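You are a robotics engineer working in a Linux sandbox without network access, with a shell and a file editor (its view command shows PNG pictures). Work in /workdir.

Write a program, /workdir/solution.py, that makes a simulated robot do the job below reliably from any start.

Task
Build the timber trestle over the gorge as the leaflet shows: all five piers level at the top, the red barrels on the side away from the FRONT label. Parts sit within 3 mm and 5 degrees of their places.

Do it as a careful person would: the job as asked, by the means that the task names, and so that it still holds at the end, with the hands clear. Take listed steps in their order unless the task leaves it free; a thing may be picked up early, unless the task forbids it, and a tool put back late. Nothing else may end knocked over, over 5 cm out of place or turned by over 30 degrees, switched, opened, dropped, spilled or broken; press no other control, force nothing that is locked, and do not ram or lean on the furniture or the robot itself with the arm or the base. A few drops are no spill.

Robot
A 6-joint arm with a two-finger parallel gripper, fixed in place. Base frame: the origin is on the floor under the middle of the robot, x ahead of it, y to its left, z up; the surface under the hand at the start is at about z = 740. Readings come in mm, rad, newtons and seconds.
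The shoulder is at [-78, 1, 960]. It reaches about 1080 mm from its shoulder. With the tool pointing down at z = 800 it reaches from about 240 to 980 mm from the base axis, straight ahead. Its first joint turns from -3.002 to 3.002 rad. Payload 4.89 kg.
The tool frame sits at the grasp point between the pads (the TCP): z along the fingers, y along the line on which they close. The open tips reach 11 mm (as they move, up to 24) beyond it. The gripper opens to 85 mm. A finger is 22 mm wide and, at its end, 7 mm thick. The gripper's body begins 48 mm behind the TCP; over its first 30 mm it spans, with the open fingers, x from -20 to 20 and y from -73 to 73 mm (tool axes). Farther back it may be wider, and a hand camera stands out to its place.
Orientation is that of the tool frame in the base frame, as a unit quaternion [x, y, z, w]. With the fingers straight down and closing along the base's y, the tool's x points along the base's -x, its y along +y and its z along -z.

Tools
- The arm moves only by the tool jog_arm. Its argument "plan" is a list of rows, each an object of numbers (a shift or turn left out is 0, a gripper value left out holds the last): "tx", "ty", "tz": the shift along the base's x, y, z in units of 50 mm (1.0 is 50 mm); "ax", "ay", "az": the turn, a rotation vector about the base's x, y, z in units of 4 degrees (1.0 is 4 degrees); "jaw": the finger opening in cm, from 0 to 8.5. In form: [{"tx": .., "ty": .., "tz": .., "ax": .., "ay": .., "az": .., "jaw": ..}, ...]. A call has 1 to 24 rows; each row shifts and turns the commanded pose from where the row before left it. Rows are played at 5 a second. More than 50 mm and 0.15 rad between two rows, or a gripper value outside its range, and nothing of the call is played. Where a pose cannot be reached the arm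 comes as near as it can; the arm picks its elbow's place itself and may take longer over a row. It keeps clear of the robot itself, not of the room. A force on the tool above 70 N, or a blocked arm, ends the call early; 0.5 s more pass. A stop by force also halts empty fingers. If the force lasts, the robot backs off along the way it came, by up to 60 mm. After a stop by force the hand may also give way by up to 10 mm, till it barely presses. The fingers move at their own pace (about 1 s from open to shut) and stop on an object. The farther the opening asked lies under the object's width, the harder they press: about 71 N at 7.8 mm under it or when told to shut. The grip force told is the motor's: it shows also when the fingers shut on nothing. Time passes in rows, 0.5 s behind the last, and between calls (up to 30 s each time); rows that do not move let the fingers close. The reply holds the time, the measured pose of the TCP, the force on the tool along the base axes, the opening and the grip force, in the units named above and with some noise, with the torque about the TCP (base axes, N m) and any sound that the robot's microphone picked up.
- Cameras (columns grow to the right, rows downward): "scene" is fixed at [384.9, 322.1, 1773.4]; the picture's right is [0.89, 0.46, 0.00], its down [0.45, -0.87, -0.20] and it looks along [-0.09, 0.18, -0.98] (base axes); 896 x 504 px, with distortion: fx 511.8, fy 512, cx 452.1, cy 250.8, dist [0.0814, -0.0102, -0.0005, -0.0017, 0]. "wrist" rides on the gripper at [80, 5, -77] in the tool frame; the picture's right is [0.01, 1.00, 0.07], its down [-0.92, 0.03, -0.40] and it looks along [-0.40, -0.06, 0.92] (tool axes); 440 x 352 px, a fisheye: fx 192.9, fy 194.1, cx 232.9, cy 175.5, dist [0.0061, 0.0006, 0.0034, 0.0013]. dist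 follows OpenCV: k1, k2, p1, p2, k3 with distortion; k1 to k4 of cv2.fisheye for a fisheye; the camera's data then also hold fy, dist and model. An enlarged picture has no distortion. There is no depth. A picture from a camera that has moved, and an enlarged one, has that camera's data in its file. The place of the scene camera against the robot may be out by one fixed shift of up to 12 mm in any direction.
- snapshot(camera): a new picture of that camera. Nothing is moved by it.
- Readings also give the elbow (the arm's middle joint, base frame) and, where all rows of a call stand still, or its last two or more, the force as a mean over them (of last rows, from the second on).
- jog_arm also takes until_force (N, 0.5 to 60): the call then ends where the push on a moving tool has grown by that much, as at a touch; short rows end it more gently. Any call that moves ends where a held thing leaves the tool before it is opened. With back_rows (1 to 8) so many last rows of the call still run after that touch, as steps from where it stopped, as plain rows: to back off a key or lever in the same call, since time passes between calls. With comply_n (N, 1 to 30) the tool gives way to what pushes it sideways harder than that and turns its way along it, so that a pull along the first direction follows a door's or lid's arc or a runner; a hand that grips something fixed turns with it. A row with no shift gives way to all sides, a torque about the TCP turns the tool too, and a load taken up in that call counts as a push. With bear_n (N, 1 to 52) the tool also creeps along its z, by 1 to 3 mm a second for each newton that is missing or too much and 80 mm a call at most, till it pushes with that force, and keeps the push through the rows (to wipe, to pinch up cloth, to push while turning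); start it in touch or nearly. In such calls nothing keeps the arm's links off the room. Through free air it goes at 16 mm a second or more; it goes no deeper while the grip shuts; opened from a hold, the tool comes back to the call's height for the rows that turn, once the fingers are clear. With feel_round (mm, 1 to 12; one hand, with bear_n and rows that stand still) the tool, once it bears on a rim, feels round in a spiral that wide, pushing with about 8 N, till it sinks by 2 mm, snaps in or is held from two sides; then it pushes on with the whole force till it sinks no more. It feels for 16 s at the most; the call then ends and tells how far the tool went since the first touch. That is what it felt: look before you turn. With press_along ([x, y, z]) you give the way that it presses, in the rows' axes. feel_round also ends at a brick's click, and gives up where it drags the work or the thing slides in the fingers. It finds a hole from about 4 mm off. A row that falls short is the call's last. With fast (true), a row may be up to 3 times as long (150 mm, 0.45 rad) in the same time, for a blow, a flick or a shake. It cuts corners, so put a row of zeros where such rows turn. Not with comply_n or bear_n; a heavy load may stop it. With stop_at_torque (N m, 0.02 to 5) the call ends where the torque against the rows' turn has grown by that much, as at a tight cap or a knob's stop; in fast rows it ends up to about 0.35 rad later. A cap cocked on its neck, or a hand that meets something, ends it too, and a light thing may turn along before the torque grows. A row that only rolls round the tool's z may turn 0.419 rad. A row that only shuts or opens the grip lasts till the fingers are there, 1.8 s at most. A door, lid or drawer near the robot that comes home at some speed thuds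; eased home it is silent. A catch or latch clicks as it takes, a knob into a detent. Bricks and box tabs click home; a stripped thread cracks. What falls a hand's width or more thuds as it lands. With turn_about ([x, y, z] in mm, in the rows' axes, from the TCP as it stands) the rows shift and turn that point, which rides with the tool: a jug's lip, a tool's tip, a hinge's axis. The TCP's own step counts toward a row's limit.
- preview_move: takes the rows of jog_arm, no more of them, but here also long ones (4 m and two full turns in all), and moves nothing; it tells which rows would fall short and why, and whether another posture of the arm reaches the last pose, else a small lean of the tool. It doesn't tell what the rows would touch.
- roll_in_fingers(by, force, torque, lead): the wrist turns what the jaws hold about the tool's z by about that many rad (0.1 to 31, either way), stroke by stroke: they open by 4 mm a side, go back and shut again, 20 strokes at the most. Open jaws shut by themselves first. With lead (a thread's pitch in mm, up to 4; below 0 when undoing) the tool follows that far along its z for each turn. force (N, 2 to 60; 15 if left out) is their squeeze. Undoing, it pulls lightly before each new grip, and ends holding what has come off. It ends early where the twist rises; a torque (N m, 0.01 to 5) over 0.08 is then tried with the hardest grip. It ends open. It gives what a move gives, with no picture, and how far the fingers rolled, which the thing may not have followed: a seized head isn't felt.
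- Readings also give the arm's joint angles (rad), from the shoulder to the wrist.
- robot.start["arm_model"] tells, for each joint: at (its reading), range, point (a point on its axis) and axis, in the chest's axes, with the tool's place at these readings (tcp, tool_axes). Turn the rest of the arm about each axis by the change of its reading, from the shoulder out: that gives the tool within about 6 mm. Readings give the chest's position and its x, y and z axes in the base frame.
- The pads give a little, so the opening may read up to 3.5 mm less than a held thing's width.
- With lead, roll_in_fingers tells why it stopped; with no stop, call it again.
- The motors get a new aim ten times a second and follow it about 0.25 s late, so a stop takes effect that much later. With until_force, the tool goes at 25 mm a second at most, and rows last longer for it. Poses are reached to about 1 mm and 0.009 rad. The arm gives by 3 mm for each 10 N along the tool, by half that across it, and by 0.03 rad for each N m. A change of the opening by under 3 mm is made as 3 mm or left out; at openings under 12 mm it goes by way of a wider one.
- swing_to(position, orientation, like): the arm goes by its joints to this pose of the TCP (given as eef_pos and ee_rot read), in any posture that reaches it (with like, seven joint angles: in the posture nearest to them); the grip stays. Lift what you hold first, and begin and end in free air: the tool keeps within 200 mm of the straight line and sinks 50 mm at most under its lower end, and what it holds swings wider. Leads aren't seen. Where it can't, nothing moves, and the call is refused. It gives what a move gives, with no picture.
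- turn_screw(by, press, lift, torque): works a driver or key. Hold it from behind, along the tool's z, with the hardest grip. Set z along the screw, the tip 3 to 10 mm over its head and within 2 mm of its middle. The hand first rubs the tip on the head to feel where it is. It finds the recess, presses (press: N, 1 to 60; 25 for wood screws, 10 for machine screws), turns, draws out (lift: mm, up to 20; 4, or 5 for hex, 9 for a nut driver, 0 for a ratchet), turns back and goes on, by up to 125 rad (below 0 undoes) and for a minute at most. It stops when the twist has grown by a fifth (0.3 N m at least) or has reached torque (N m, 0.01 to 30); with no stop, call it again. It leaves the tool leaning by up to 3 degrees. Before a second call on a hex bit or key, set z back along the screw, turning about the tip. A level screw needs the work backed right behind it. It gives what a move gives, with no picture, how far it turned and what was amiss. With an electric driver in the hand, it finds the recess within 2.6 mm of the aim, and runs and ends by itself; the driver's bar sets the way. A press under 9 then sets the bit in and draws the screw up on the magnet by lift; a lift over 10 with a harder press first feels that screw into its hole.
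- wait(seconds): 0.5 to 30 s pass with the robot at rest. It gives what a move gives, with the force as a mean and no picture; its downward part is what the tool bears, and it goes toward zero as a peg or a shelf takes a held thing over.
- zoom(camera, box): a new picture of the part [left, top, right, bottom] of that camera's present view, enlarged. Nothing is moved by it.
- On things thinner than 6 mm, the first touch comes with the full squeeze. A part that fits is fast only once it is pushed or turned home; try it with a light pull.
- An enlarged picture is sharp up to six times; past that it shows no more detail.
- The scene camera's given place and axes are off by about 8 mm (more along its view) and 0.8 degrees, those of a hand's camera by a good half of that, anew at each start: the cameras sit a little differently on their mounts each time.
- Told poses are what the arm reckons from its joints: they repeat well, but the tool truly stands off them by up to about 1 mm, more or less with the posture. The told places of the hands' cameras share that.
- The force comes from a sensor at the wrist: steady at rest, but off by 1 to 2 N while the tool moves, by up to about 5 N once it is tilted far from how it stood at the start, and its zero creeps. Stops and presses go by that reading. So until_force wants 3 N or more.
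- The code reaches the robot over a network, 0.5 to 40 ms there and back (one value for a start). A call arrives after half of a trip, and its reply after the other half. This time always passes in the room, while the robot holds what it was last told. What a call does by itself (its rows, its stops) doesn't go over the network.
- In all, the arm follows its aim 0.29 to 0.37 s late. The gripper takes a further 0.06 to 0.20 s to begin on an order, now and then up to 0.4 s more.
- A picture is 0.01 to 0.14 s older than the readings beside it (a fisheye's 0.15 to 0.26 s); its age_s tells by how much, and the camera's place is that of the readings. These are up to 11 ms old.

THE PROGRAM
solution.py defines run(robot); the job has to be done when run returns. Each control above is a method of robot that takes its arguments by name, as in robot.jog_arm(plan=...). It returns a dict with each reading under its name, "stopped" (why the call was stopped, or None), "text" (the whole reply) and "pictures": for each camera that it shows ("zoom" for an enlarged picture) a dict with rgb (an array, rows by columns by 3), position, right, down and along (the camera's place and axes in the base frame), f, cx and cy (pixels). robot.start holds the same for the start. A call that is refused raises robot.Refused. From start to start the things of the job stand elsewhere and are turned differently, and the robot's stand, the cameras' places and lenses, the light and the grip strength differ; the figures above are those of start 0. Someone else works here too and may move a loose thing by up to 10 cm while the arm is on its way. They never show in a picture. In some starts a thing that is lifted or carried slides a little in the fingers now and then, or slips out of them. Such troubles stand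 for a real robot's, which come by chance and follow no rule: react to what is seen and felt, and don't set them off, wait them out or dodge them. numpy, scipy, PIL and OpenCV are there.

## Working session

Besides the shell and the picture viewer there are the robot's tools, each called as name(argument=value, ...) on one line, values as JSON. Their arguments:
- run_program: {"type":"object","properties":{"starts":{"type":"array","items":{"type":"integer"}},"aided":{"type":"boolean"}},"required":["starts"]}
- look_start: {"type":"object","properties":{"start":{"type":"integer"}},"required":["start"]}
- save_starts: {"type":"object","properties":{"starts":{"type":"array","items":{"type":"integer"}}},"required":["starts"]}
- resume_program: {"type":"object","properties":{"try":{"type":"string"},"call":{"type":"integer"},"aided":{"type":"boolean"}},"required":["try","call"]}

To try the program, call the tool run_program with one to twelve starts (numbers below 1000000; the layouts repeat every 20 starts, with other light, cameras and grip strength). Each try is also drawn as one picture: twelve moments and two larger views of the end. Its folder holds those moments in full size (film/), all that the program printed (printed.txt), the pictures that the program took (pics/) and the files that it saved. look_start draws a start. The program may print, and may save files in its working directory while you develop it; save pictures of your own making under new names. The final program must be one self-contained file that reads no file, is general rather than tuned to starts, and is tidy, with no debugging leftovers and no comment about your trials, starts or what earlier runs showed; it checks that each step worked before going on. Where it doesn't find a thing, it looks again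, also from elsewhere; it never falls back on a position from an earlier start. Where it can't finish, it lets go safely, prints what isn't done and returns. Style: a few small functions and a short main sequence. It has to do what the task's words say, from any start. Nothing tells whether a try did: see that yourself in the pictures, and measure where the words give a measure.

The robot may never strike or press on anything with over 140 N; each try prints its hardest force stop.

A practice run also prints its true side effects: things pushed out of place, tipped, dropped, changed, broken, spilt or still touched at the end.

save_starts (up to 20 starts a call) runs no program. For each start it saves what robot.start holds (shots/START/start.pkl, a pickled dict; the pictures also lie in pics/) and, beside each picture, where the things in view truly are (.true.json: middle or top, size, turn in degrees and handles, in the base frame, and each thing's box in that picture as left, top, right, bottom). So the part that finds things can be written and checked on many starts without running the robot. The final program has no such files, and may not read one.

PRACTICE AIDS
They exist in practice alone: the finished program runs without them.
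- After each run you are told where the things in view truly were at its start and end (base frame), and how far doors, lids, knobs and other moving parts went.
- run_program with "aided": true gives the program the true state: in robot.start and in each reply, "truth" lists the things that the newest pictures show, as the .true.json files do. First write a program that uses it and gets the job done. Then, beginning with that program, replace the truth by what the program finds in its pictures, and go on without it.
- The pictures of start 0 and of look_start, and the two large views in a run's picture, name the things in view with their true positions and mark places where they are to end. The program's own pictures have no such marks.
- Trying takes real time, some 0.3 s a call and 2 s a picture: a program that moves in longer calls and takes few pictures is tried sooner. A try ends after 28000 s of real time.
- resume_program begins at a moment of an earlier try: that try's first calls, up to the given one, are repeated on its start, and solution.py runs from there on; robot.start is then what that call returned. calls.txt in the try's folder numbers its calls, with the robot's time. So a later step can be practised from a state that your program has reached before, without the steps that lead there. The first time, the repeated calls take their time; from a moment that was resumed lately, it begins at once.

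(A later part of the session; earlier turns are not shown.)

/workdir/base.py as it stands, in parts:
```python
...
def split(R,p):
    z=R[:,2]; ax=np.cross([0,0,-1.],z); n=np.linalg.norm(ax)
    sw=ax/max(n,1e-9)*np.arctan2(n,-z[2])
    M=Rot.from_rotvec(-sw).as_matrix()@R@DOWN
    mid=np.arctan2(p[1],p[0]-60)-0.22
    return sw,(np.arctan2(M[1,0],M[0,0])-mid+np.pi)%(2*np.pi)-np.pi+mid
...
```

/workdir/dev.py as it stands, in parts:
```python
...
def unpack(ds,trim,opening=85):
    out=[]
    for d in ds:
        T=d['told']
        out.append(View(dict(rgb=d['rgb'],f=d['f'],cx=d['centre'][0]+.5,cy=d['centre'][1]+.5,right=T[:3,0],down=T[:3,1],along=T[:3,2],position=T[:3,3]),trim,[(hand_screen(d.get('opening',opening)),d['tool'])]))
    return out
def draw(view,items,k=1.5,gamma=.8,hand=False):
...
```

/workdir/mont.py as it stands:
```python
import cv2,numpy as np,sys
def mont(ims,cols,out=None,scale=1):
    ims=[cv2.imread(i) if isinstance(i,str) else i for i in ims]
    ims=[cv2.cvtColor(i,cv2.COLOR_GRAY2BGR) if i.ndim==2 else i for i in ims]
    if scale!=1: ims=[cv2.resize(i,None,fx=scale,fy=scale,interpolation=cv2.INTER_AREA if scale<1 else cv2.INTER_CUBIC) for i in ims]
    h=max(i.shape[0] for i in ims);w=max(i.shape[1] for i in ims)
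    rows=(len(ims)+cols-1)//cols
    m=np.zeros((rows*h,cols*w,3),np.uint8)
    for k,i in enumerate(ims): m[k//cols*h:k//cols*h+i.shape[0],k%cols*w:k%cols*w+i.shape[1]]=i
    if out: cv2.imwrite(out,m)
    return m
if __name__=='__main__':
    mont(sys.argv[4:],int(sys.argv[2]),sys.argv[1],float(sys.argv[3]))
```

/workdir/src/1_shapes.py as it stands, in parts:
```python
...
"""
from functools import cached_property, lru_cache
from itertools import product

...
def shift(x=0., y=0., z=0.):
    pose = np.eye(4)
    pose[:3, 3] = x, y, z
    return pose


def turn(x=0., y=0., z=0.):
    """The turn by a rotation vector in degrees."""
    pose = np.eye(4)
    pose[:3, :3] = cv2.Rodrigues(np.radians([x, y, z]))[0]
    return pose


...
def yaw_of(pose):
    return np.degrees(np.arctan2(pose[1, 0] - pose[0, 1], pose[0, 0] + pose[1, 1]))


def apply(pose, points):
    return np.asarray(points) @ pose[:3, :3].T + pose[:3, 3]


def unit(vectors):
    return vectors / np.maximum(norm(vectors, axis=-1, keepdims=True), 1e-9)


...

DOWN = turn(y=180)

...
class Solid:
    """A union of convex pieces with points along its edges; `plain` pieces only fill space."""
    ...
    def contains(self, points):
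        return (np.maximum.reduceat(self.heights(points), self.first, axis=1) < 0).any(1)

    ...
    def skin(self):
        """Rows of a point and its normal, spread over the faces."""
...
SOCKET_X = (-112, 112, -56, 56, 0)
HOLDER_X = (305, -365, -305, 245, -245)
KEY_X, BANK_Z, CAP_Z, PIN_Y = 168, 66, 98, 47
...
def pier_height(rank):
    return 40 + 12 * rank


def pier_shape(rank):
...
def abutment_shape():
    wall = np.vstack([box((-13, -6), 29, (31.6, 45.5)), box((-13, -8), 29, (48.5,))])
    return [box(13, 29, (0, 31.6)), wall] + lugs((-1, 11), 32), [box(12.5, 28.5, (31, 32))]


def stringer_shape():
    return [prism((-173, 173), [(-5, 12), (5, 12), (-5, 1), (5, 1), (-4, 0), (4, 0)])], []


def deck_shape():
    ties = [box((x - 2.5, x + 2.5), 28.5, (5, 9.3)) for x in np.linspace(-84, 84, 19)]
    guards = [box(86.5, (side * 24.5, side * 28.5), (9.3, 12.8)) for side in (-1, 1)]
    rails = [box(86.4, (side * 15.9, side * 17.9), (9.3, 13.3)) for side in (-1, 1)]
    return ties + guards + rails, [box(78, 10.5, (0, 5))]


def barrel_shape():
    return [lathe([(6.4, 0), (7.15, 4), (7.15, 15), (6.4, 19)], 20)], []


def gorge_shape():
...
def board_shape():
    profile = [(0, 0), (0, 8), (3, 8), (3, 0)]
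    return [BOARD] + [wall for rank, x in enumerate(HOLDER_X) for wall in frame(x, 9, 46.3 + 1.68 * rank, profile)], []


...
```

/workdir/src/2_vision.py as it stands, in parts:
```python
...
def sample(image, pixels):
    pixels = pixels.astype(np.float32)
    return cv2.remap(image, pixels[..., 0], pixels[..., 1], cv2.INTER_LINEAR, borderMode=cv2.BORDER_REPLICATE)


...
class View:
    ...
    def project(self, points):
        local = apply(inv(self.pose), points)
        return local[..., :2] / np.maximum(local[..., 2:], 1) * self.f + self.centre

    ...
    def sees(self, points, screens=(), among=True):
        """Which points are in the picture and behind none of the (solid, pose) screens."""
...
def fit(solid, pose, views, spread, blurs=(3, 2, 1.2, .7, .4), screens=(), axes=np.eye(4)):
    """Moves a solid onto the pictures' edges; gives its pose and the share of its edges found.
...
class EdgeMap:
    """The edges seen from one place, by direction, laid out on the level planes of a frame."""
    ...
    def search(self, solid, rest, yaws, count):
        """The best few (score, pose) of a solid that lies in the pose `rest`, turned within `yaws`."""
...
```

run_program(starts=[11,12,13,14,15,16,17,18,19,0], aided=true)

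```text
start 11: the program ran to its end; ended at 48 s after 57 calls; force stops 0; side effects: none; picture: runs/010_start11/film.png
truly, at the start (base frame, mm): shortest timber pier middle [510.0, 660.0, 778.0], turned 179.0 degrees; medium timber pier middle [-84.0, 675.0, 793.0], turned -1.0 degrees; tallest timber pier middle [-25.0, 667.0, 802.0], turned 179.0 degrees; tall timber pier middle [451.0, 667.0, 799.0], turned -1.0 degrees; short timber pier middle [-142.0, 669.0, 784.0], turned 179.0 degrees; stone abutment middle [-26.0, 549.0, 780.0], turned 92.0 degrees; long stringer middle [211.0, 545.0, 763.0], turned 179.0 degrees; track deck middle [-156.0, 562.0, 763.0], turned -170.0 degrees; red water barrel middle [-109.0, 514.0, 766.0], turned 3.0 degrees; stone abutment middle [564.0, 680.0, 780.0], turned -8.0 degrees; long stringer middle [212.0, 512.0, 763.0], turned 179.0 degrees; track deck middle [503.0, 542.0, 763.0], turned -174.0 degrees; red water barrel middle [536.0, 487.0, 766.0], turned -118.0 degrees; trestle kit board middle [212.0, 606.0, 756.0], turned -1.0 degrees; plaster gorge middle [213.0, 664.0, 792.0], turned -1.0 degrees
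truly, at the end (base frame, mm): shortest timber pier middle [510.0, 660.0, 778.0], turned 179.0 degrees; medium timber pier middle [-84.0, 675.0, 793.0], turned -1.0 degrees; tallest timber pier middle [-25.0, 667.0, 802.0], turned 179.0 degrees; tall timber pier middle [451.0, 667.0, 799.0], turned -1.0 degrees; short timber pier middle [-142.0, 669.0, 784.0], turned 179.0 degrees; stone abutment middle [-26.0, 549.0, 780.0], turned 92.0 degrees; long stringer middle [211.0, 545.0, 763.0], turned 179.0 degrees; track deck middle [-156.0, 562.0, 763.0], turned -170.0 degrees; red water barrel middle [-109.0, 514.0, 766.0], turned 3.0 degrees; stone abutment middle [564.0, 680.0, 780.0], turned -8.0 degrees; long stringer middle [212.0, 512.0, 763.0], turned 179.0 degrees; track deck middle [503.0, 542.0, 763.0], turned -174.0 degrees; red water barrel middle [536.0, 487.0, 766.0], turned -118.0 degrees; trestle leaflet middle [107.0, 898.0, 881.0], turned -2.0 degrees
spot 0 0.5020612
gorge support 0.7108820379658608
kit [213.1 664.1 755.9] [ 0.    0.   -0.74] 0.9729460237185873 0.7108820379658608 [-2.36  1.78  8.3 ] [ 0.04 -0.4   0.14] 18 49.65011715888977
24 65.235111951828

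start 12: the program ran to its end; ended at 47 s after 57 calls; force stops 0; side effects: none; picture: runs/010_start12/film.png
truly, at the start (base frame, mm): shortest timber pier middle [644.0, 534.0, 763.0], turned 176.0 degrees; medium timber pier middle [78.0, 583.0, 777.0], turned -4.0 degrees; tallest timber pier middle [134.0, 572.0, 786.0], turned 176.0 degrees; tall timber pier middle [589.0, 543.0, 783.0], turned -4.0 degrees; short timber pier middle [22.0, 580.0, 769.0], turned 176.0 degrees; stone abutment middle [339.0, 368.0, 765.0], turned -46.0 degrees; long stringer middle [364.0, 455.0, 748.0], turned -179.0 degrees; track deck middle [83.0, 475.0, 749.0], turned 171.0 degrees; red water barrel middle [16.0, 430.0, 751.0], turned 48.0 degrees; stone abutment middle [702.0, 503.0, 765.0], turned -132.0 degrees; long stringer middle [217.0, 646.0, 748.0], turned 175.0 degrees; track deck middle [465.0, 381.0, 749.0], turned 11.0 degrees; red water barrel middle [614.0, 462.0, 751.0], turned 84.0 degrees; plaster gorge middle [361.0, 555.0, 776.0], turned -4.0 degrees; trestle kit board middle [357.0, 499.0, 742.0], turned -4.0 degrees
truly, at the end (base frame, mm): shortest timber pier middle [644.0, 534.0, 763.0], turned 176.0 degrees; medium timber pier middle [78.0, 583.0, 777.0], turned -4.0 degrees; tallest timber pier middle [134.0, 572.0, 786.0], turned 176.0 degrees; tall timber pier middle [589.0, 543.0, 783.0], turned -4.0 degrees; short timber pier middle [22.0, 580.0, 769.0], turned 176.0 degrees; stone abutment middle [339.0, 368.0, 765.0], turned -46.0 degrees; long stringer middle [364.0, 455.0, 748.0], turned -179.0 degrees; track deck middle [83.0, 475.0, 749.0], turned 171.0 degrees; red water barrel middle [16.0,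 430.0, 751.0], turned 48.0 degrees; stone abutment middle [702.0, 503.0, 765.0], turned -132.0 degrees; long stringer middle [217.0, 646.0, 748.0], turned 175.0 degrees; track deck middle [465.0, 381.0, 749.0], turned 11.0 degrees; red water barrel middle [614.0, 462.0, 751.0], turned 84.0 degrees
spot 0 0.54566056
gorge support 0.7136832700155896
kit [359.8 555.9 742.6] [ 0.    0.   -4.28] 0.930388098383466 0.7136832700155896 [ 1.36 -1.26  1.35] [-0.03  0.19 -0.11] 18 47.948179960250854
24 64.54022145271301

start 13: the program ran to its end; ended at 49 s after 57 calls; force stops 0; side effects: none; picture: runs/010_start13/film.png
truly, at the start (base frame, mm): shortest timber pier middle [470.0, 757.0, 775.0], turned -168.0 degrees; medium timber pier middle [-93.0, 644.0, 789.0], turned 12.0 degrees; tallest timber pier middle [-36.0, 649.0, 798.0], turned -168.0 degrees; tall timber pier middle [413.0, 751.0, 794.0], turned 12.0 degrees; short timber pier middle [-146.0, 626.0, 781.0], turned -168.0 degrees; stone abutment middle [-179.0, 705.0, 777.0], turned -87.0 degrees; long stringer middle [190.0, 599.0, 760.0], turned -160.0 degrees; track deck middle [-77.0, 549.0, 760.0], turned -169.0 degrees; red water barrel middle [-100.0, 468.0, 763.0], turned -78.0 degrees; stone abutment middle [223.0, 515.0, 777.0], turned -12.0 degrees; long stringer middle [202.0, 549.0, 760.0], turned -164.0 degrees; track deck middle [592.0, 646.0, 760.0], turned 170.0 degrees; red water barrel middle [517.0, 600.0, 763.0], turned -169.0 degrees; plaster gorge middle [189.0, 698.0, 788.0], turned 12.0 degrees; trestle kit board middle [201.0, 642.0, 754.0], turned 12.0 degrees
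truly, at the end (base frame, mm): shortest timber pier middle [470.0, 757.0, 775.0], turned -168.0 degrees; medium timber pier middle [-93.0, 644.0, 789.0], turned 12.0 degrees; tallest timber pier middle [-36.0, 649.0, 798.0], turned -168.0 degrees; tall timber pier middle [413.0, 751.0, 794.0], turned 12.0 degrees; short timber pier middle [-146.0, 626.0, 781.0], turned -168.0 degrees; stone abutment middle [-179.0, 705.0, 777.0], turned -87.0 degrees; long stringer middle [190.0, 599.0, 760.0], turned -160.0 degrees; track deck middle [-77.0, 549.0, 760.0], turned -169.0 degrees; red water barrel middle [-100.0, 468.0, 763.0], turned -78.0 degrees; stone abutment middle [223.0, 515.0, 777.0], turned -12.0 degrees; long stringer middle [202.0, 549.0, 760.0], turned -164.0 degrees; track deck middle [592.0, 646.0, 760.0], turned 170.0 degrees; red water barrel middle [517.0, 600.0, 763.0], turned -169.0 degrees
spot 0 0.570203
gorge support 0.7108322201734018
kit [190.  697.2 754.2] [ 0.    0.   12.05] 0.9398696143207556 0.7108322201734018 [-3.44 -0.52  1.61] [-0.11 -0.38  0.14] 18 46.36858510971069
24 61.8159716129303

start 14: the program ran to its end; ended at 56 s after 59 calls; force stops 0; side effects: none; picture: runs/010_start14/film.png
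truly, at the start (base frame, mm): shortest timber pier middle [485.0, 700.0, 763.0], turned -176.0 degrees; medium timber pier middle [-109.0, 664.0, 778.0], turned 4.0 degrees; tallest timber pier middle [-50.0, 661.0, 787.0], turned -176.0 degrees; tall timber pier middle [426.0, 702.0, 783.0], turned 4.0 degrees; short timber pier middle [-167.0, 653.0, 769.0], turned -176.0 degrees; stone abutment middle [41.0, 477.0, 765.0], turned 108.0 degrees; long stringer middle [191.0, 576.0, 747.0], turned -172.0 degrees; track deck middle [-92.0, 550.0, 748.0], turned 170.0 degrees; red water barrel middle [-125.0, 504.0, 751.0], turned -102.0 degrees; stone abutment middle [116.0, 466.0, 765.0], turned 44.0 degrees; long stringer middle [202.0, 543.0, 747.0], turned -172.0 degrees; track deck middle [496.0, 601.0, 748.0], turned -154.0 degrees; red water barrel middle [514.0, 545.0, 751.0], turned 23.0 degrees; trestle kit board middle [192.0, 620.0, 741.0], turned 4.0 degrees; plaster gorge middle [188.0, 679.0, 777.0], turned 4.0 degrees
truly, at the end (base frame, mm): shortest timber pier middle [485.0, 700.0, 763.0], turned -176.0 degrees; medium timber pier middle [-109.0, 664.0, 778.0], turned 4.0 degrees; tallest timber pier middle [-50.0, 661.0, 787.0], turned -176.0 degrees; tall timber pier middle [426.0, 702.0, 783.0], turned 4.0 degrees; short timber pier middle [-167.0, 653.0, 769.0], turned -176.0 degrees; stone abutment middle [41.0, 477.0, 765.0], turned 108.0 degrees; long stringer middle [191.0, 576.0, 747.0], turned -172.0 degrees; track deck middle [-92.0, 550.0, 748.0], turned 170.0 degrees; red water barrel middle [-125.0, 504.0, 751.0], turned -102.0 degrees; stone abutment middle [116.0, 466.0, 765.0], turned 44.0 degrees; long stringer middle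 [202.0, 543.0, 747.0], turned -172.0 degrees; track deck middle [496.0, 601.0, 748.0], turned -154.0 degrees; red water barrel middle [514.0, 545.0, 751.0], turned 23.0 degrees
spot 0 0.42092848
spot -30 0.5570358
gorge support 0.7096147027051705
kit [188.1 677.5 739.9] [0.   0.   4.24] 0.9704181007236856 0.7096147027051705 [-3.02 -5.24  5.2 ] [-0.36 -0.17 -0.  ] 18 58.15022301673889
24 74.79136657714844

start 15: the program ran to its end; ended at 58 s after 58 calls; force stops 0; side effects: none; picture: runs/010_start15/film.png
truly, at the start (base frame, mm): shortest timber pier middle [731.0, 497.0, 769.0], turned 168.0 degrees; medium timber pier middle [181.0, 620.0, 782.0], turned -12.0 degrees; tallest timber pier middle [234.0, 603.0, 791.0], turned 168.0 degrees; tall timber pier middle [678.0, 514.0, 788.0], turned -12.0 degrees; short timber pier middle [125.0, 626.0, 774.0], turned 168.0 degrees; stone abutment middle [216.0, 498.0, 771.0], turned 135.0 degrees; long stringer middle [447.0, 441.0, 754.0], turned 154.0 degrees; track deck middle [31.0, 533.0, 751.0], turned 168.0 degrees; red water barrel middle [116.0, 442.0, 757.0], turned -43.0 degrees; stone abutment middle [777.0, 500.0, 771.0], turned -154.0 degrees; long stringer middle [496.0, 325.0, 745.0], turned -14.0 degrees; track deck middle [764.0, 365.0, 754.0], turned -73.0 degrees; red water barrel middle [711.0, 324.0, 757.0], turned -119.0 degrees; plaster gorge middle [455.0, 555.0, 782.0], turned -12.0 degrees; trestle kit board middle [444.0, 501.0, 748.0], turned -12.0 degrees; trestle leaflet middle [589.0, 755.0, 872.0], turned -18.0 degrees
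truly, at the end (base frame, mm): shortest timber pier middle [731.0, 497.0, 769.0], turned 168.0 degrees; medium timber pier middle [181.0, 620.0, 782.0], turned -12.0 degrees; tallest timber pier middle [234.0, 603.0, 791.0], turned 168.0 degrees; tall timber pier middle [678.0, 514.0, 788.0], turned -12.0 degrees; short timber pier middle [125.0, 626.0, 774.0], turned 168.0 degrees; stone abutment middle [216.0, 498.0, 771.0], turned 135.0 degrees; long stringer middle [447.0, 441.0, 754.0], turned 154.0 degrees; track deck middle [31.0, 533.0, 751.0], turned 168.0 degrees; red water barrel middle [116.0, 442.0, 757.0], turned -43.0 degrees; stone abutment middle [777.0, 500.0, 771.0], turned -154.0 degrees; long stringer middle [496.0, 325.0, 745.0], turned -14.0 degrees; track deck middle [764.0, 365.0, 754.0], turned -73.0 degrees; red water barrel middle [711.0, 324.0, 757.0], turned -119.0 degrees
spot 0 0.3280915
spot -30 0.54856294
gorge support 0.6687294064302831
kit [455.1 555.9 748.7] [  0.     0.   -12.02] 0.9238416762824213 0.6687294064302831 [-0.8  -2.7   2.67] [ 0.43 -0.27  0.11] 17 65.29433417320251
24 80.71007037162781

start 16: the program ran to its end; ended at 50 s after 57 calls; force stops 0; side effects: none; picture: runs/010_start16/film.png
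truly, at the start (base frame, mm): shortest timber pier middle [746.0, 452.0, 776.0], turned 167.0 degrees; medium timber pier middle [185.0, 591.0, 790.0], turned -13.0 degrees; tallest timber pier middle [239.0, 572.0, 799.0], turned 167.0 degrees; tall timber pier middle [692.0, 471.0, 796.0], turned -13.0 degrees; short timber pier middle [128.0, 598.0, 782.0], turned 167.0 degrees; stone abutment middle [305.0, 377.0, 778.0], turned -177.0 degrees; long stringer middle [441.0, 415.0, 761.0], turned 169.0 degrees; track deck middle [171.0, 492.0, 762.0], turned 167.0 degrees; red water barrel middle [141.0, 436.0, 764.0], turned 158.0 degrees; stone abutment middle [819.0, 473.0, 778.0], turned -61.0 degrees; long stringer middle [611.0, 277.0, 761.0], turned 166.0 degrees; track deck middle [697.0, 342.0, 762.0], turned 164.0 degrees; red water barrel middle [714.0, 287.0, 764.0], turned 37.0 degrees; trestle kit board middle [451.0, 463.0, 755.0], turned -13.0 degrees; plaster gorge middle [464.0, 518.0, 790.0], turned -13.0 degrees
truly, at the end (base frame, mm): shortest timber pier middle [746.0, 452.0, 776.0], turned 167.0 degrees; medium timber pier middle [185.0, 591.0, 790.0], turned -13.0 degrees; tallest timber pier middle [239.0, 572.0, 799.0], turned 167.0 degrees; tall timber pier middle [692.0, 471.0, 796.0], turned -13.0 degrees; short timber pier middle [128.0, 598.0, 782.0], turned 167.0 degrees; stone abutment middle [305.0, 377.0, 778.0], turned -177.0 degrees; long stringer middle [441.0, 415.0, 761.0], turned 169.0 degrees; track deck middle [171.0, 492.0, 762.0], turned 167.0 degrees; red water barrel middle [141.0, 436.0, 764.0], turned 158.0 degrees; stone abutment middle [819.0, 473.0, 778.0], turned -61.0 degrees; long stringer middle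 [611.0, 277.0, 761.0], turned 166.0 degrees; track deck middle [697.0, 342.0, 762.0], turned 164.0 degrees; red water barrel middle [714.0, 287.0, 764.0], turned 37.0 degrees
spot 0 0.5755481
gorge support 0.6265380858926106
kit [464.3 518.1 755. ] [  0.     0.   -13.27] 0.9461304216385584 0.6265380858926106 [ 1.83 -1.91 -0.87] [ 0.07 -0.39 -0.19] 18 47.96671438217163
24 65.15113520622253

start 17: the program ran to its end; ended at 48 s after 57 calls; force stops 0; side effects: none; picture: runs/010_start17/film.png
truly, at the start (base frame, mm): shortest timber pier middle [727.0, 634.0, 769.0], turned 170.0 degrees; medium timber pier middle [134.0, 744.0, 784.0], turned -10.0 degrees; tallest timber pier middle [191.0, 727.0, 793.0], turned 170.0 degrees; tall timber pier middle [669.0, 650.0, 790.0], turned -10.0 degrees; short timber pier middle [74.0, 748.0, 775.0], turned 170.0 degrees; stone abutment middle [40.0, 576.0, 771.0], turned -82.0 degrees; long stringer middle [416.0, 595.0, 753.0], turned 165.0 degrees; track deck middle [127.0, 634.0, 754.0], turned 166.0 degrees; red water barrel middle [90.0, 584.0, 757.0], turned 86.0 degrees; stone abutment middle [642.0, 386.0, 751.0], turned -105.0 degrees; long stringer middle [376.0, 487.0, 753.0], turned 162.0 degrees; track deck middle [693.0, 527.0, 754.0], turned 171.0 degrees; red water barrel middle [707.0, 463.0, 757.0], turned 50.0 degrees
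truly, at the end (base frame, mm): shortest timber pier middle [727.0, 634.0, 769.0], turned 170.0 degrees; medium timber pier middle [134.0, 744.0, 784.0], turned -10.0 degrees; tallest timber pier middle [191.0, 727.0, 793.0], turned 170.0 degrees; tall timber pier middle [669.0, 650.0, 790.0], turned -10.0 degrees; short timber pier middle [74.0, 748.0, 775.0], turned 170.0 degrees; stone abutment middle [40.0, 576.0, 771.0], turned -82.0 degrees; long stringer middle [416.0, 595.0, 753.0], turned 165.0 degrees; track deck middle [127.0, 634.0, 754.0], turned 166.0 degrees; red water barrel middle [90.0, 584.0, 757.0], turned 86.0 degrees; stone abutment middle [642.0, 386.0, 751.0], turned -105.0 degrees; long stringer middle [376.0, 487.0, 753.0], turned 162.0 degrees; track deck middle [693.0, 527.0, 754.0], turned 171.0 degrees; red water barrel middle [707.0, 463.0, 757.0], turned 50.0 degrees
spot 0 0.54636043
gorge support 0.7027782055585926
kit [429.6 686.7 748.2] [ 0.   0.  -9.9] 0.9907625503361938 0.7027782055585926 [ 2.37 -2.15  6.71] [-0.1  -0.41 -0.23] 18 45.70534920692444
24 62.454458475112915

start 18: the program ran to its end; ended at 48 s after 60 calls; force stops 0; side effects: none; picture: runs/010_start18/film.png
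truly, at the start (base frame, mm): shortest timber pier middle [731.0, 202.0, 776.0], turned 144.0 degrees; medium timber pier middle [259.0, 556.0, 790.0], turned -36.0 degrees; tallest timber pier middle [302.0, 517.0, 799.0], turned 144.0 degrees; tall timber pier middle [687.0, 241.0, 796.0], turned -36.0 degrees; short timber pier middle [208.0, 585.0, 781.0], turned 144.0 degrees; stone abutment middle [208.0, 401.0, 778.0], turned -170.0 degrees; long stringer middle [411.0, 539.0, 760.0], turned 143.0 degrees; track deck middle [88.0, 499.0, 759.0], turned -152.0 degrees; red water barrel middle [150.0, 448.0, 763.0], turned -50.0 degrees; stone abutment middle [449.0, 122.0, 769.0], turned -125.0 degrees; long stringer middle [419.0, 258.0, 760.0], turned 144.0 degrees; track deck middle [667.0, 132.0, 761.0], turned -14.0 degrees; red water barrel middle [603.0, 89.0, 763.0], turned -79.0 degrees; trestle leaflet middle [524.0, 629.0, 878.0], turned -37.0 degrees; plaster gorge middle [493.0, 377.0, 789.0], turned -36.0 degrees; trestle kit board middle [458.0, 330.0, 754.0], turned -36.0 degrees
truly, at the end (base frame, mm): shortest timber pier middle [731.0, 202.0, 776.0], turned 144.0 degrees; medium timber pier middle [259.0, 556.0, 790.0], turned -36.0 degrees; tallest timber pier middle [302.0, 517.0, 799.0], turned 144.0 degrees; tall timber pier middle [687.0, 241.0, 796.0], turned -36.0 degrees; short timber pier middle [208.0, 585.0, 781.0], turned 144.0 degrees; stone abutment middle [208.0, 401.0, 778.0], turned -170.0 degrees; long stringer middle [411.0, 539.0, 760.0], turned 143.0 degrees; track deck middle [88.0, 499.0, 759.0], turned -152.0 degrees; red water barrel middle [150.0, 448.0, 763.0], turned -50.0 degrees; stone abutment middle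 [449.0, 122.0, 769.0], turned -125.0 degrees; long stringer middle [419.0, 258.0, 760.0], turned 144.0 degrees; track deck middle [667.0, 132.0, 761.0], turned -14.0 degrees; red water barrel middle [603.0, 89.0, 763.0], turned -79.0 degrees; trestle leaflet middle [524.0, 629.0, 878.0], turned -37.0 degrees
spot 0 0.53225005
gorge support 0.7437341161561546
kit [493.1 376.7 754.5] [  0.     0.   -36.27] 0.9669048564228367 0.7437341161561546 [0.35 0.91 6.24] [-0.12  0.63  0.44] 21 49.942994594573975
24 67.7386748790741

start 19: the program ran to its end; ended at 48 s after 57 calls; force stops 0; side effects: none; picture: runs/010_start19/film.png
truly, at the start (base frame, mm): shortest timber pier middle [317.0, 800.0, 762.0], turned -165.0 degrees; medium timber pier middle [-244.0, 661.0, 776.0], turned 15.0 degrees; tallest timber pier middle [-187.0, 669.0, 785.0], turned -165.0 degrees; tall timber pier middle [260.0, 791.0, 782.0], turned 15.0 degrees; short timber pier middle [-311.0, 639.0, 768.0], turned -167.0 degrees; stone abutment middle [-344.0, 572.0, 756.0], turned -23.0 degrees; long stringer middle [66.0, 627.0, 747.0], turned -168.0 degrees; track deck middle [-205.0, 572.0, 748.0], turned 6.0 degrees; red water barrel middle [-234.0, 498.0, 750.0], turned 57.0 degrees; stone abutment middle [195.0, 577.0, 764.0], turned -78.0 degrees; long stringer middle [57.0, 591.0, 747.0], turned -166.0 degrees; track deck middle [345.0, 708.0, 748.0], turned 28.0 degrees; red water barrel middle [348.0, 644.0, 750.0], turned 57.0 degrees; trestle kit board middle [51.0, 672.0, 741.0], turned 15.0 degrees; plaster gorge middle [37.0, 727.0, 776.0], turned 15.0 degrees
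truly, at the end (base frame, mm): shortest timber pier middle [317.0, 800.0, 762.0], turned -165.0 degrees; medium timber pier middle [-244.0, 661.0, 776.0], turned 15.0 degrees; tallest timber pier middle [-187.0, 669.0, 785.0], turned -165.0 degrees; tall timber pier middle [260.0, 791.0, 782.0], turned 15.0 degrees; short timber pier middle [-311.0, 639.0, 768.0], turned -167.0 degrees; stone abutment middle [-344.0, 572.0, 756.0], turned -23.0 degrees; long stringer middle [66.0, 627.0, 747.0], turned -168.0 degrees; track deck middle [-205.0, 572.0, 748.0], turned 6.0 degrees; red water barrel middle [-234.0, 498.0, 750.0], turned 57.0 degrees; stone abutment middle [195.0, 577.0, 764.0], turned -78.0 degrees; long stringer middle [57.0, 591.0, 747.0], turned -166.0 degrees; track deck middle [345.0, 708.0, 748.0], turned 28.0 degrees; red water barrel middle [348.0, 644.0, 750.0], turned 57.0 degrees
spot 0 0.5447963
gorge support 0.7065759221285647
kit [ 37.5 727.5 741. ] [ 0.    0.   14.62] 0.9456204510274254 0.7065759221285647 [ 2.05 -4.61  2.35] [-0.19  0.2  -0.25] 18 52.20597267150879
24 67.81027841567993

start 0: the program ran to its end; ended at 49 s after 57 calls; force stops 0; side effects: none; picture: runs/010_start0/film.png
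truly, at the start (base frame, mm): shortest timber pier middle [480.0, 726.0, 770.0], turned -169.0 degrees; medium timber pier middle [-89.0, 619.0, 784.0], turned 11.0 degrees; tallest timber pier middle [-32.0, 624.0, 793.0], turned -169.0 degrees; tall timber pier middle [423.0, 721.0, 789.0], turned 11.0 degrees; short timber pier middle [-144.0, 601.0, 775.0], turned -169.0 degrees; stone abutment middle [70.0, 413.0, 768.0], turned -11.0 degrees; long stringer middle [219.0, 587.0, 754.0], turned -173.0 degrees; track deck middle [-55.0, 502.0, 755.0], turned 180.0 degrees; red water barrel middle [-67.0, 453.0, 758.0], turned -132.0 degrees; stone abutment middle [574.0, 558.0, 772.0], turned 150.0 degrees; long stringer middle [224.0, 532.0, 754.0], turned -169.0 degrees; track deck middle [254.0, 483.0, 755.0], turned 10.0 degrees; red water barrel middle [499.0, 586.0, 758.0], turned -139.0 degrees; plaster gorge middle [196.0, 669.0, 783.0], turned 11.0 degrees; trestle kit board middle [207.0, 614.0, 748.0], turned 11.0 degrees
truly, at the end (base frame, mm): shortest timber pier middle [480.0, 726.0, 770.0], turned -169.0 degrees; medium timber pier middle [-89.0, 619.0, 784.0], turned 11.0 degrees; tallest timber pier middle [-32.0, 624.0, 793.0], turned -169.0 degrees; tall timber pier middle [423.0, 721.0, 789.0], turned 11.0 degrees; short timber pier middle [-144.0, 601.0, 775.0], turned -169.0 degrees; stone abutment middle [70.0, 413.0, 768.0], turned -11.0 degrees; long stringer middle [219.0, 587.0, 754.0], turned -173.0 degrees; track deck middle [-55.0, 502.0, 755.0], turned 180.0 degrees; red water barrel middle [-67.0, 453.0, 758.0], turned -132.0 degrees; stone abutment middle [574.0, 558.0, 772.0], turned 150.0 degrees; long stringer middle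 [224.0, 532.0, 754.0], turned -169.0 degrees; track deck middle [254.0, 483.0, 755.0], turned 10.0 degrees; red water barrel middle [499.0, 586.0, 758.0], turned -139.0 degrees
spot 0 0.5848636
gorge support 0.7274613268273032
kit [195.6 669.8 747.5] [ 0.    0.   11.44] 0.9479433987891969 0.7274613268273032 [ 1.1  -1.98  3.79] [-0.22  0.05  0.61] 18 53.04146766662598
24 68.76840949058533
```

```bash
cd /workdir && mkdir -p data && for n in $(seq 0 19); do cp $(ls runs/009_start$n/survey.pkl runs/010_start$n/survey.pkl 2>/dev/null) data/s$n.pkl; done; du -sh data runs; df -h . | tail -1
mv src/4_arm.py src/3_arm.py; mv src/5_kit.py src/4_kit.py
cat > src/5_site.py <<'E'


# ---------------------------------------------------------------- the parts and their places

@dataclass(eq=False)
class Kind:
    name: str
    solid: Solid
    twins: list    # the turns that leave it looking the same
    rests: list    # the turns in which it can lie, upright first
    grips: list    # (point, closing axis, width)
    tint: tuple    # the range of log(red / green) of its faces

    def lying(self, rest):
        """The pose in which it lies that way on z = 0, with its middle over the origin."""
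        pose = rest @ shift(*-self.solid.middle)
        return shift(z=-apply(pose, self.solid.corners)[:, 2].min()) @ pose


@dataclass(eq=False)
class Part:
    kind: Kind
    pose: np.ndarray
    score: float = 0.

    @property
    def body(self):
        return self.kind.solid, self.pose

    @property
    def middle(self):
        return apply(self.pose, self.kind.solid.middle)

    def overlaps(self, other):
        inside = apply(inv(other.pose) @ self.pose, self.kind.solid.skin[:, 0] - 2 * self.kind.solid.skin[:, 1])
        corners = other.kind.solid.corners
        return ((inside > corners.min(0) - 1) & (inside < corners.max(0) + 1)).all(1).mean() > .15


def leaflet_steps(scale):
    """The kind of part and its pose in the kit's frame for each step, in the leaflet's order."""
    def kind(name, shape, twins, rests, grips, tint):
        return Kind(name, Solid(*shape, scale), [turn(z=yaw) for yaw in twins], [turn(*rest) for rest in ((), *rests)],
                    [(scale * np.array(point), np.array(axis), scale * width) for point, axis, width in grips], tint)

    def place(x, y, z, yaw=0):
        return shift(x * scale, y * scale, z * scale) @ turn(z=yaw)

    def pier(rank):
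        top = pier_height(rank)
        name = ('shortest', 'short', 'medium', 'tall', 'tallest')[rank] + ' pier'
        return (kind(name, pier_shape(rank), (0,) if rank in (2, 3) else (0, 180), [(0, 90), (0, -90)],
                     [((0, 0, top - 4), X, 8)], (-9, 9)), place(SOCKET_X[rank], 0, CAP_Z - top))

    abutment = kind('abutment', abutment_shape(), (0,), [(0, 90), (0, -90), (90,), (-90,)], [], (-9, 9))
    stringer = kind('stringer', stringer_shape(), (0, 180), [], [], (-9, 9))
    deck = kind('deck', deck_shape(), (0, 180), [], [], (-9, 9))
    barrel = kind('barrel', barrel_shape(), range(0, 360, 18), [(90,)], [], (.45, 9))
    return [pier(4), (abutment, place(-KEY_X, 0, BANK_Z)), (abutment, place(KEY_X, 0, BANK_Z, 180)),
            pier(2), pier(3), pier(0), pier(1),
            *[(stringer, place(0, y, CAP_Z)) for y in (16, -16)],
            *[(deck, place(x, 0, CAP_Z + 7)) for x in (-87.2, 87.2)],
            *[(barrel, place(SOCKET_X[rank], PIN_Y, CAP_Z + 3)) for rank in (2, 3)]]


def tint_of(part, views, screens=()):
    """The median log(red / green) of the part's visible faces."""
    at, normals = apply(part.pose, part.kind.solid.skin[:, 0]), part.kind.solid.skin[:, 1] @ part.pose[:3, :3].T
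    colours = [np.ones((1, 3))]
    for view in views:
        seen = view.sees(at, [part.body, *screens], (unit(view.eye - at) * normals).sum(1) > .3)
        if seen.any():
            colours.append(sample(view.rgb, view.project(at[None, seen]))[0] + 5.)
    red, green, blue = np.vstack(colours).T
    return np.median(np.log(red / green))


class Site:
    """What is known of the table: the kit, the loose parts and those built in."""

    def __init__(self, kit, scale):
        self.kit, self.scale, self.loose, self.built = kit, scale, [], []
        self.gorge, self.board = Solid(*gorge_shape(), scale), Solid(*board_shape(), scale)
        self.holders = Solid(self.board.pieces[1:])
        self.steps = [Part(kind, kit @ pose) for kind, pose in leaflet_steps(scale)]

    def bodies(self, without=None):
        return [(self.gorge, self.kit), (self.holders, self.kit)] + [p.body for p in self.loose + self.built if p is not without]

    def match(self, kind, pose, views, screens, spread=(4, 4, 3, 5, 5, 5), blurs=(3, 2, 1.2, .7, .5)):
        pose, support = fit(kind.solid, pose, views, spread, blurs, screens)
        return Part(kind, pose, support)

    def settle(self, solid, pose):
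        """The pose in which the solid comes to rest on the board and the table."""
        middle = apply(pose, solid.middle)
        points = apply(pose, np.vstack([solid.corners, solid.edges[::3, 0]]))
        ground = self.kit[2, 3] - 9 * self.scale * ~self.board.contains(apply(inv(self.kit), points) * (1, 1, 0) - (0, 0, 1))
        lever = points - middle
        result = linprog([1, 0, 0], -np.c_[np.ones(len(points)), lever[:, 1], -lever[:, 0]], points[:, 2] - ground,
                         bounds=[(None, None), (-.2, .2), (-.2, .2)])
        return shift(*middle) @ shift(z=result.x[0]) @ turn(*np.degrees(result.x[1:])) @ shift(*-middle) @ pose

    def candidates(self, kind, views, screens):
        """Poses to try for a part of this kind, from the edges seen at each place."""
        found = []
        for _, group in groupby(views, key=lambda view: tuple(view.told[:3, 3].round(-1))):
            group = list(group)
            x = apply(inv(self.kit), group[0].eye)[0]
            edges = EdgeMap(group, self.kit, (x - 340, -340), (x + 340, 180), 2., screens)
            for rest in kind.rests:
                yaws = (0, 360 / len(kind.twins) if rest is kind.rests[0] else 360)
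                found += [(score, pose, group[0].eye) for score, pose in edges.search(kind.solid, kind.lying(rest), yaws, 8)
                          if kind.tint[0] < tint_of(Part(kind, pose), group) < kind.tint[1]]
        for _, pose, eye in sorted(found, key=lambda item: -item[0])[:12]:
            sight = apply(pose, kind.solid.middle) - eye
            yield pose
            yield shift(*-8.5 * sight / sight[2]) @ pose
            yield self.settle(kind.solid, shift(*-3 * sight / sight[2]) @ pose)

    def locate(self, kind, count, views):
        """Adds up to `count` parts of this kind that the pictures show to the loose ones."""
        screens = self.bodies()
        parts = [self.match(kind, pose, views, screens) for pose in self.candidates(kind, views, screens)]
        out = []
        while parts and len(out) < count + 1:
            best = max(parts, key=lambda part: part.score)
            out.append(best)
            parts = [part for part in parts if not part.overlaps(best)]
        self.loose += out[:count]
        return out
E
python3 - <<'E'
s=open('/workdir/src/1_shapes.py').read()
s=s.replace("from functools","from dataclasses import dataclass\nfrom functools").replace("import product","import groupby, product").replace("DOWN = turn(y=180)","X, Y, Z = np.eye(3)\nDOWN = turn(y=180)")
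open('/workdir/src/1_shapes.py','w').write(s)
E
cat >> dev.py <<'E'
def load(n):
    D=pickle.load(open(f'data/s{n}.pkl','rb'))
    trim=D['trim'].copy(); V=unpack(D['cal'],trim); S=unpack(D['views'],trim)
    P,s=fit(Solid(*gorge_shape(),step=4.),D['kit']@np.diag([D['scale']]*3+[1]),V+S,(5, 5, 5, .005, .005, 1, 1, 3, 3, 3, .4, .4, .4), (2,1.2, .7, .5))
    truth=[]
    for t in D['truth']:
        if 'centre' in t and not any(norm(np.subtract(t['centre'],u['centre']))<2 for u in truth): truth.append(t)
    return Site(shift(*P[:3,3])@turn(z=yaw_of(P)),norm(P[:3,0])),V,S,truth
def report(p,truth):
    nm=p.kind.name.split()
    c=[t for t in truth if all(w in t['name'].split() for w in nm)]
    t=min(c,key=lambda t:norm(p.middle-t['centre']))
    d=p.middle-t['centre']; tilt=np.degrees(np.arccos(np.clip(p.pose[2,2],-1,1)))
    per=360/len(p.kind.twins)
    dy=(np.degrees(np.arctan2(p.pose[1,0],p.pose[0,0]))-t['yaw']+per/2)%per-per/2
    return '%.2f d=%.0f yaw%+.0f tilt %.0f/%d'%(p.score,norm(d),dy,tilt,t['tilt'])
E
cat > t5.py <<'E'
from dev import *
for n in map(int,sys.argv[1:]):
    site,V,S,truth=load(n); t=time.time()
    kinds=list(dict.fromkeys(s.kind for s in site.steps))
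    print('== start',n)
    for k in kinds:
        if 'pier' in k.name:
            c=[site.match(k,site.kit@shift(x*site.scale),S,site.bodies()) for x in HOLDER_X]
            c.sort(key=lambda p:-p.score); site.loose.append(c[0])
            print(k.name,report(c[0],truth),'tint %.2f'%tint_of(c[0],S),'| %.2f'%c[1].score)
    for nm in('deck','stringer','abutment','barrel'):
        k=[k for k in kinds if k.name==nm][0]
        print(nm,' | '.join(report(p,truth)+' tint %.2f'%tint_of(p,S) for p in site.locate(k,2,S)),'%.0fs'%(time.time()-t),flush=True)
    mont([draw(v,[p.body for p in site.loose],.75) for v in S],6,f'v/d{n}.png')
E
export OMP_NUM_THREADS=1 OPENBLAS_NUM_THREADS=1; (python3 t5.py 0 1 2 > o1.txt 2>&1 & python3 t5.py 4 17 19 > o2.txt 2>&1; wait); cat o1.txt o2.txt
```

```text
466M	data
1.1G	runs
/dev/vda        252G  2.9G   79G   4% /
== start 0
tallest pier 0.50 d=2 yaw+0 tilt 1/0 tint 0.41 | 0.44
medium pier 0.48 d=1 yaw+0 tilt 0/0 tint 0.37 | 0.45
tall pier 0.49 d=1 yaw+0 tilt 1/0 tint 0.38 | 0.45
shortest pier 0.42 d=2 yaw+0 tilt 2/0 tint 0.37 | 0.34
short pier 0.43 d=1 yaw+0 tilt 1/0 tint 0.39 | 0.41
deck 0.66 d=2 yaw-0 tilt 0/0 tint 0.26 | 0.65 d=2 yaw-0 tilt 1/0 tint 0.25 20s
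stringer 0.78 d=3 yaw+0 tilt 12/0 tint 0.29 | 0.75 d=2 yaw+0 tilt 10/0 tint 0.28 | 0.62 d=240 yaw+4 tilt 32/0 tint 0.08 31s
abutment 0.61 d=2 yaw+180 tilt 10/10 tint 0.09 | 0.58 d=3 yaw+180 tilt 0/0 tint 0.07 | 0.28 d=285 yaw-118 tilt 93/10 tint 0.09 42s
barrel 0.87 d=2 yaw-0 tilt 0/0 tint 0.92 | 0.85 d=2 yaw+7 tilt 1/0 tint 0.91 46s
== start 1
tallest pier 0.47 d=1 yaw-1 tilt 1/0 tint 0.36 | 0.43
medium pier 0.46 d=1 yaw-0 tilt 0/0 tint 0.33 | 0.42
tall pier 0.47 d=2 yaw-0 tilt 1/0 tint 0.35 | 0.42
shortest pier 0.40 d=1 yaw-0 tilt 2/0 tint 0.35 | 0.34
short pier 0.44 d=662 yaw-0 tilt 2/0 tint 0.33 | 0.35
deck 0.63 d=1 yaw-0 tilt 0/0 tint 0.26 | 0.60 d=1 yaw+0 tilt 0/0 tint 0.25 21s
stringer 0.78 d=2 yaw+1 tilt 3/0 tint 0.32 | 0.74 d=3 yaw-0 tilt 13/0 tint 0.29 | 0.49 d=60 yaw+3 tilt 18/0 tint 0.29 31s
abutment 0.60 d=1 yaw+180 tilt 0/0 tint 0.07 | 0.54 d=1 yaw-75 tilt 90/90 tint 0.06 | 0.31 d=74 yaw+9 tilt 88/0 tint 0.31 42s
barrel 0.82 d=1 yaw-7 tilt 1/0 tint 0.92 | 0.78 d=2 yaw+4 tilt 1/0 tint 0.90 46s
== start 2
tallest pier 0.46 d=2 yaw+0 tilt 1/0 tint 0.47 | 0.38
medium pier 0.41 d=1 yaw-0 tilt 1/0 tint 0.44 | 0.38
tall pier 0.43 d=2 yaw-0 tilt 1/0 tint 0.48 | 0.36
shortest pier 0.35 d=1 yaw+0 tilt 2/0 tint 0.45 | 0.29
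short pier 0.35 d=643 yaw-0 tilt 2/0 tint 0.44 | 0.28
deck 0.59 d=2 yaw+0 tilt 0/0 tint 0.36 | 0.58 d=1 yaw-0 tilt 0/0 tint 0.36 21s
stringer 0.75 d=1 yaw-0 tilt 2/0 tint 0.36 | 0.75 d=2 yaw-0 tilt 12/0 tint 0.36 | 0.33 d=315 yaw+82 tilt 34/0 tint 0.31 30s
abutment 0.53 d=2 yaw+180 tilt 0/0 tint 0.20 | 0.52 d=1 yaw+180 tilt 11/11 tint 0.21 | 0.35 d=231 yaw+159 tilt 89/0 tint 0.35 40s
barrel 0.77 d=2 yaw-7 tilt 1/0 tint 0.84 | 0.69 d=2 yaw+2 tilt 1/0 tint 0.80 | 0.16 d=152 yaw-9 tilt 89/0 tint 0.16 44s
== start 4
tallest pier 0.49 d=1 yaw-0 tilt 1/0 tint 0.37 | 0.39
medium pier 0.46 d=0 yaw-1 tilt 1/0 tint 0.36 | 0.41
tall pier 0.45 d=522 yaw-0 tilt 1/0 tint 0.35 | 0.44
shortest pier 0.42 d=576 yaw+0 tilt 11/0 tint 0.34 | 0.37
short pier 0.44 d=2 yaw-0 tilt 1/0 tint 0.39 | 0.33
deck 0.64 d=1 yaw+0 tilt 1/0 tint 0.25 | 0.58 d=1 yaw-0 tilt 5/5 tint 0.25 20s
stringer 0.72 d=2 yaw+0 tilt 9/0 tint 0.30 | 0.53 d=152 yaw-7 tilt 2/0 tint 0.22 | 0.48 d=268 yaw-7 tilt 14/0 tint 0.20 30s
abutment 0.63 d=1 yaw-180 tilt 0/0 tint 0.14 | 0.52 d=1 yaw+180 tilt 11/11 tint 0.16 | 0.37 d=120 yaw-5 tilt 69/0 tint 0.12 41s
barrel 0.85 d=1 yaw+7 tilt 0/0 tint 0.93 | 0.79 d=1 yaw-0 tilt 1/0 tint 0.94 45s
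== start 17
tallest pier 0.46 d=2 yaw+0 tilt 1/0 tint 0.20 | 0.29
medium pier 0.41 d=2 yaw+0 tilt 0/0 tint 0.17 | 0.37
tall pier 0.43 d=1 yaw+0 tilt 1/0 tint 0.17 | 0.38
shortest pier 0.46 d=607 yaw-0 tilt 16/0 tint 0.17 | 0.41
short pier 0.36 d=664 yaw+0 tilt 3/0 tint 0.17 | 0.31
deck 0.69 d=2 yaw+0 tilt 0/0 tint 0.21 | 0.65 d=2 yaw-0 tilt 2/0 tint 0.19 22s
stringer 0.83 d=1 yaw+0 tilt 1/0 tint 0.24 | 0.79 d=2 yaw-0 tilt 1/0 tint 0.23 | 0.40 d=207 yaw+8 tilt 12/0 tint 0.19 32s
abutment 0.68 d=2 yaw+3 tilt 88/90 tint -0.02 | 0.65 d=1 yaw+180 tilt 0/0 tint -0.02 | 0.30 d=141 yaw+8 tilt 80/90 tint 0.23 43s
barrel 0.86 d=1 yaw-6 tilt 0/0 tint 0.71 | 0.83 d=1 yaw-7 tilt 1/0 tint 0.74 47s
== start 19
tallest pier 0.46 d=1 yaw-1 tilt 1/0 tint 0.26 | 0.35
medium pier 0.44 d=522 yaw-0 tilt 1/0 tint 0.24 | 0.42
tall pier 0.46 d=1 yaw-1 tilt 2/0 tint 0.24 | 0.37
shortest pier 0.39 d=1 yaw-0 tilt 2/0 tint 0.24 | 0.30
short pier 0.43 d=649 yaw+2 tilt 2/0 tint 0.23 | 0.31
deck 0.62 d=0 yaw+0 tilt 0/0 tint 0.20 | 0.61 d=1 yaw+0 tilt 0/0 tint 0.19 21s
stringer 0.72 d=1 yaw+0 tilt 10/0 tint 0.24 | 0.47 d=175 yaw+0 tilt 4/0 tint 0.18 | 0.44 d=221 yaw+3 tilt 2/0 tint 0.16 30s
abutment 0.59 d=0 yaw-180 tilt 0/0 tint 0.04 | 0.53 d=1 yaw+180 tilt 1/0 tint 0.07 | 0.23 d=139 yaw-10 tilt 95/0 tint 0.00 42s
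barrel 0.86 d=1 yaw-6 tilt 1/0 tint 0.88 | 0.83 d=1 yaw-6 tilt 1/0 tint 0.80 46s
```

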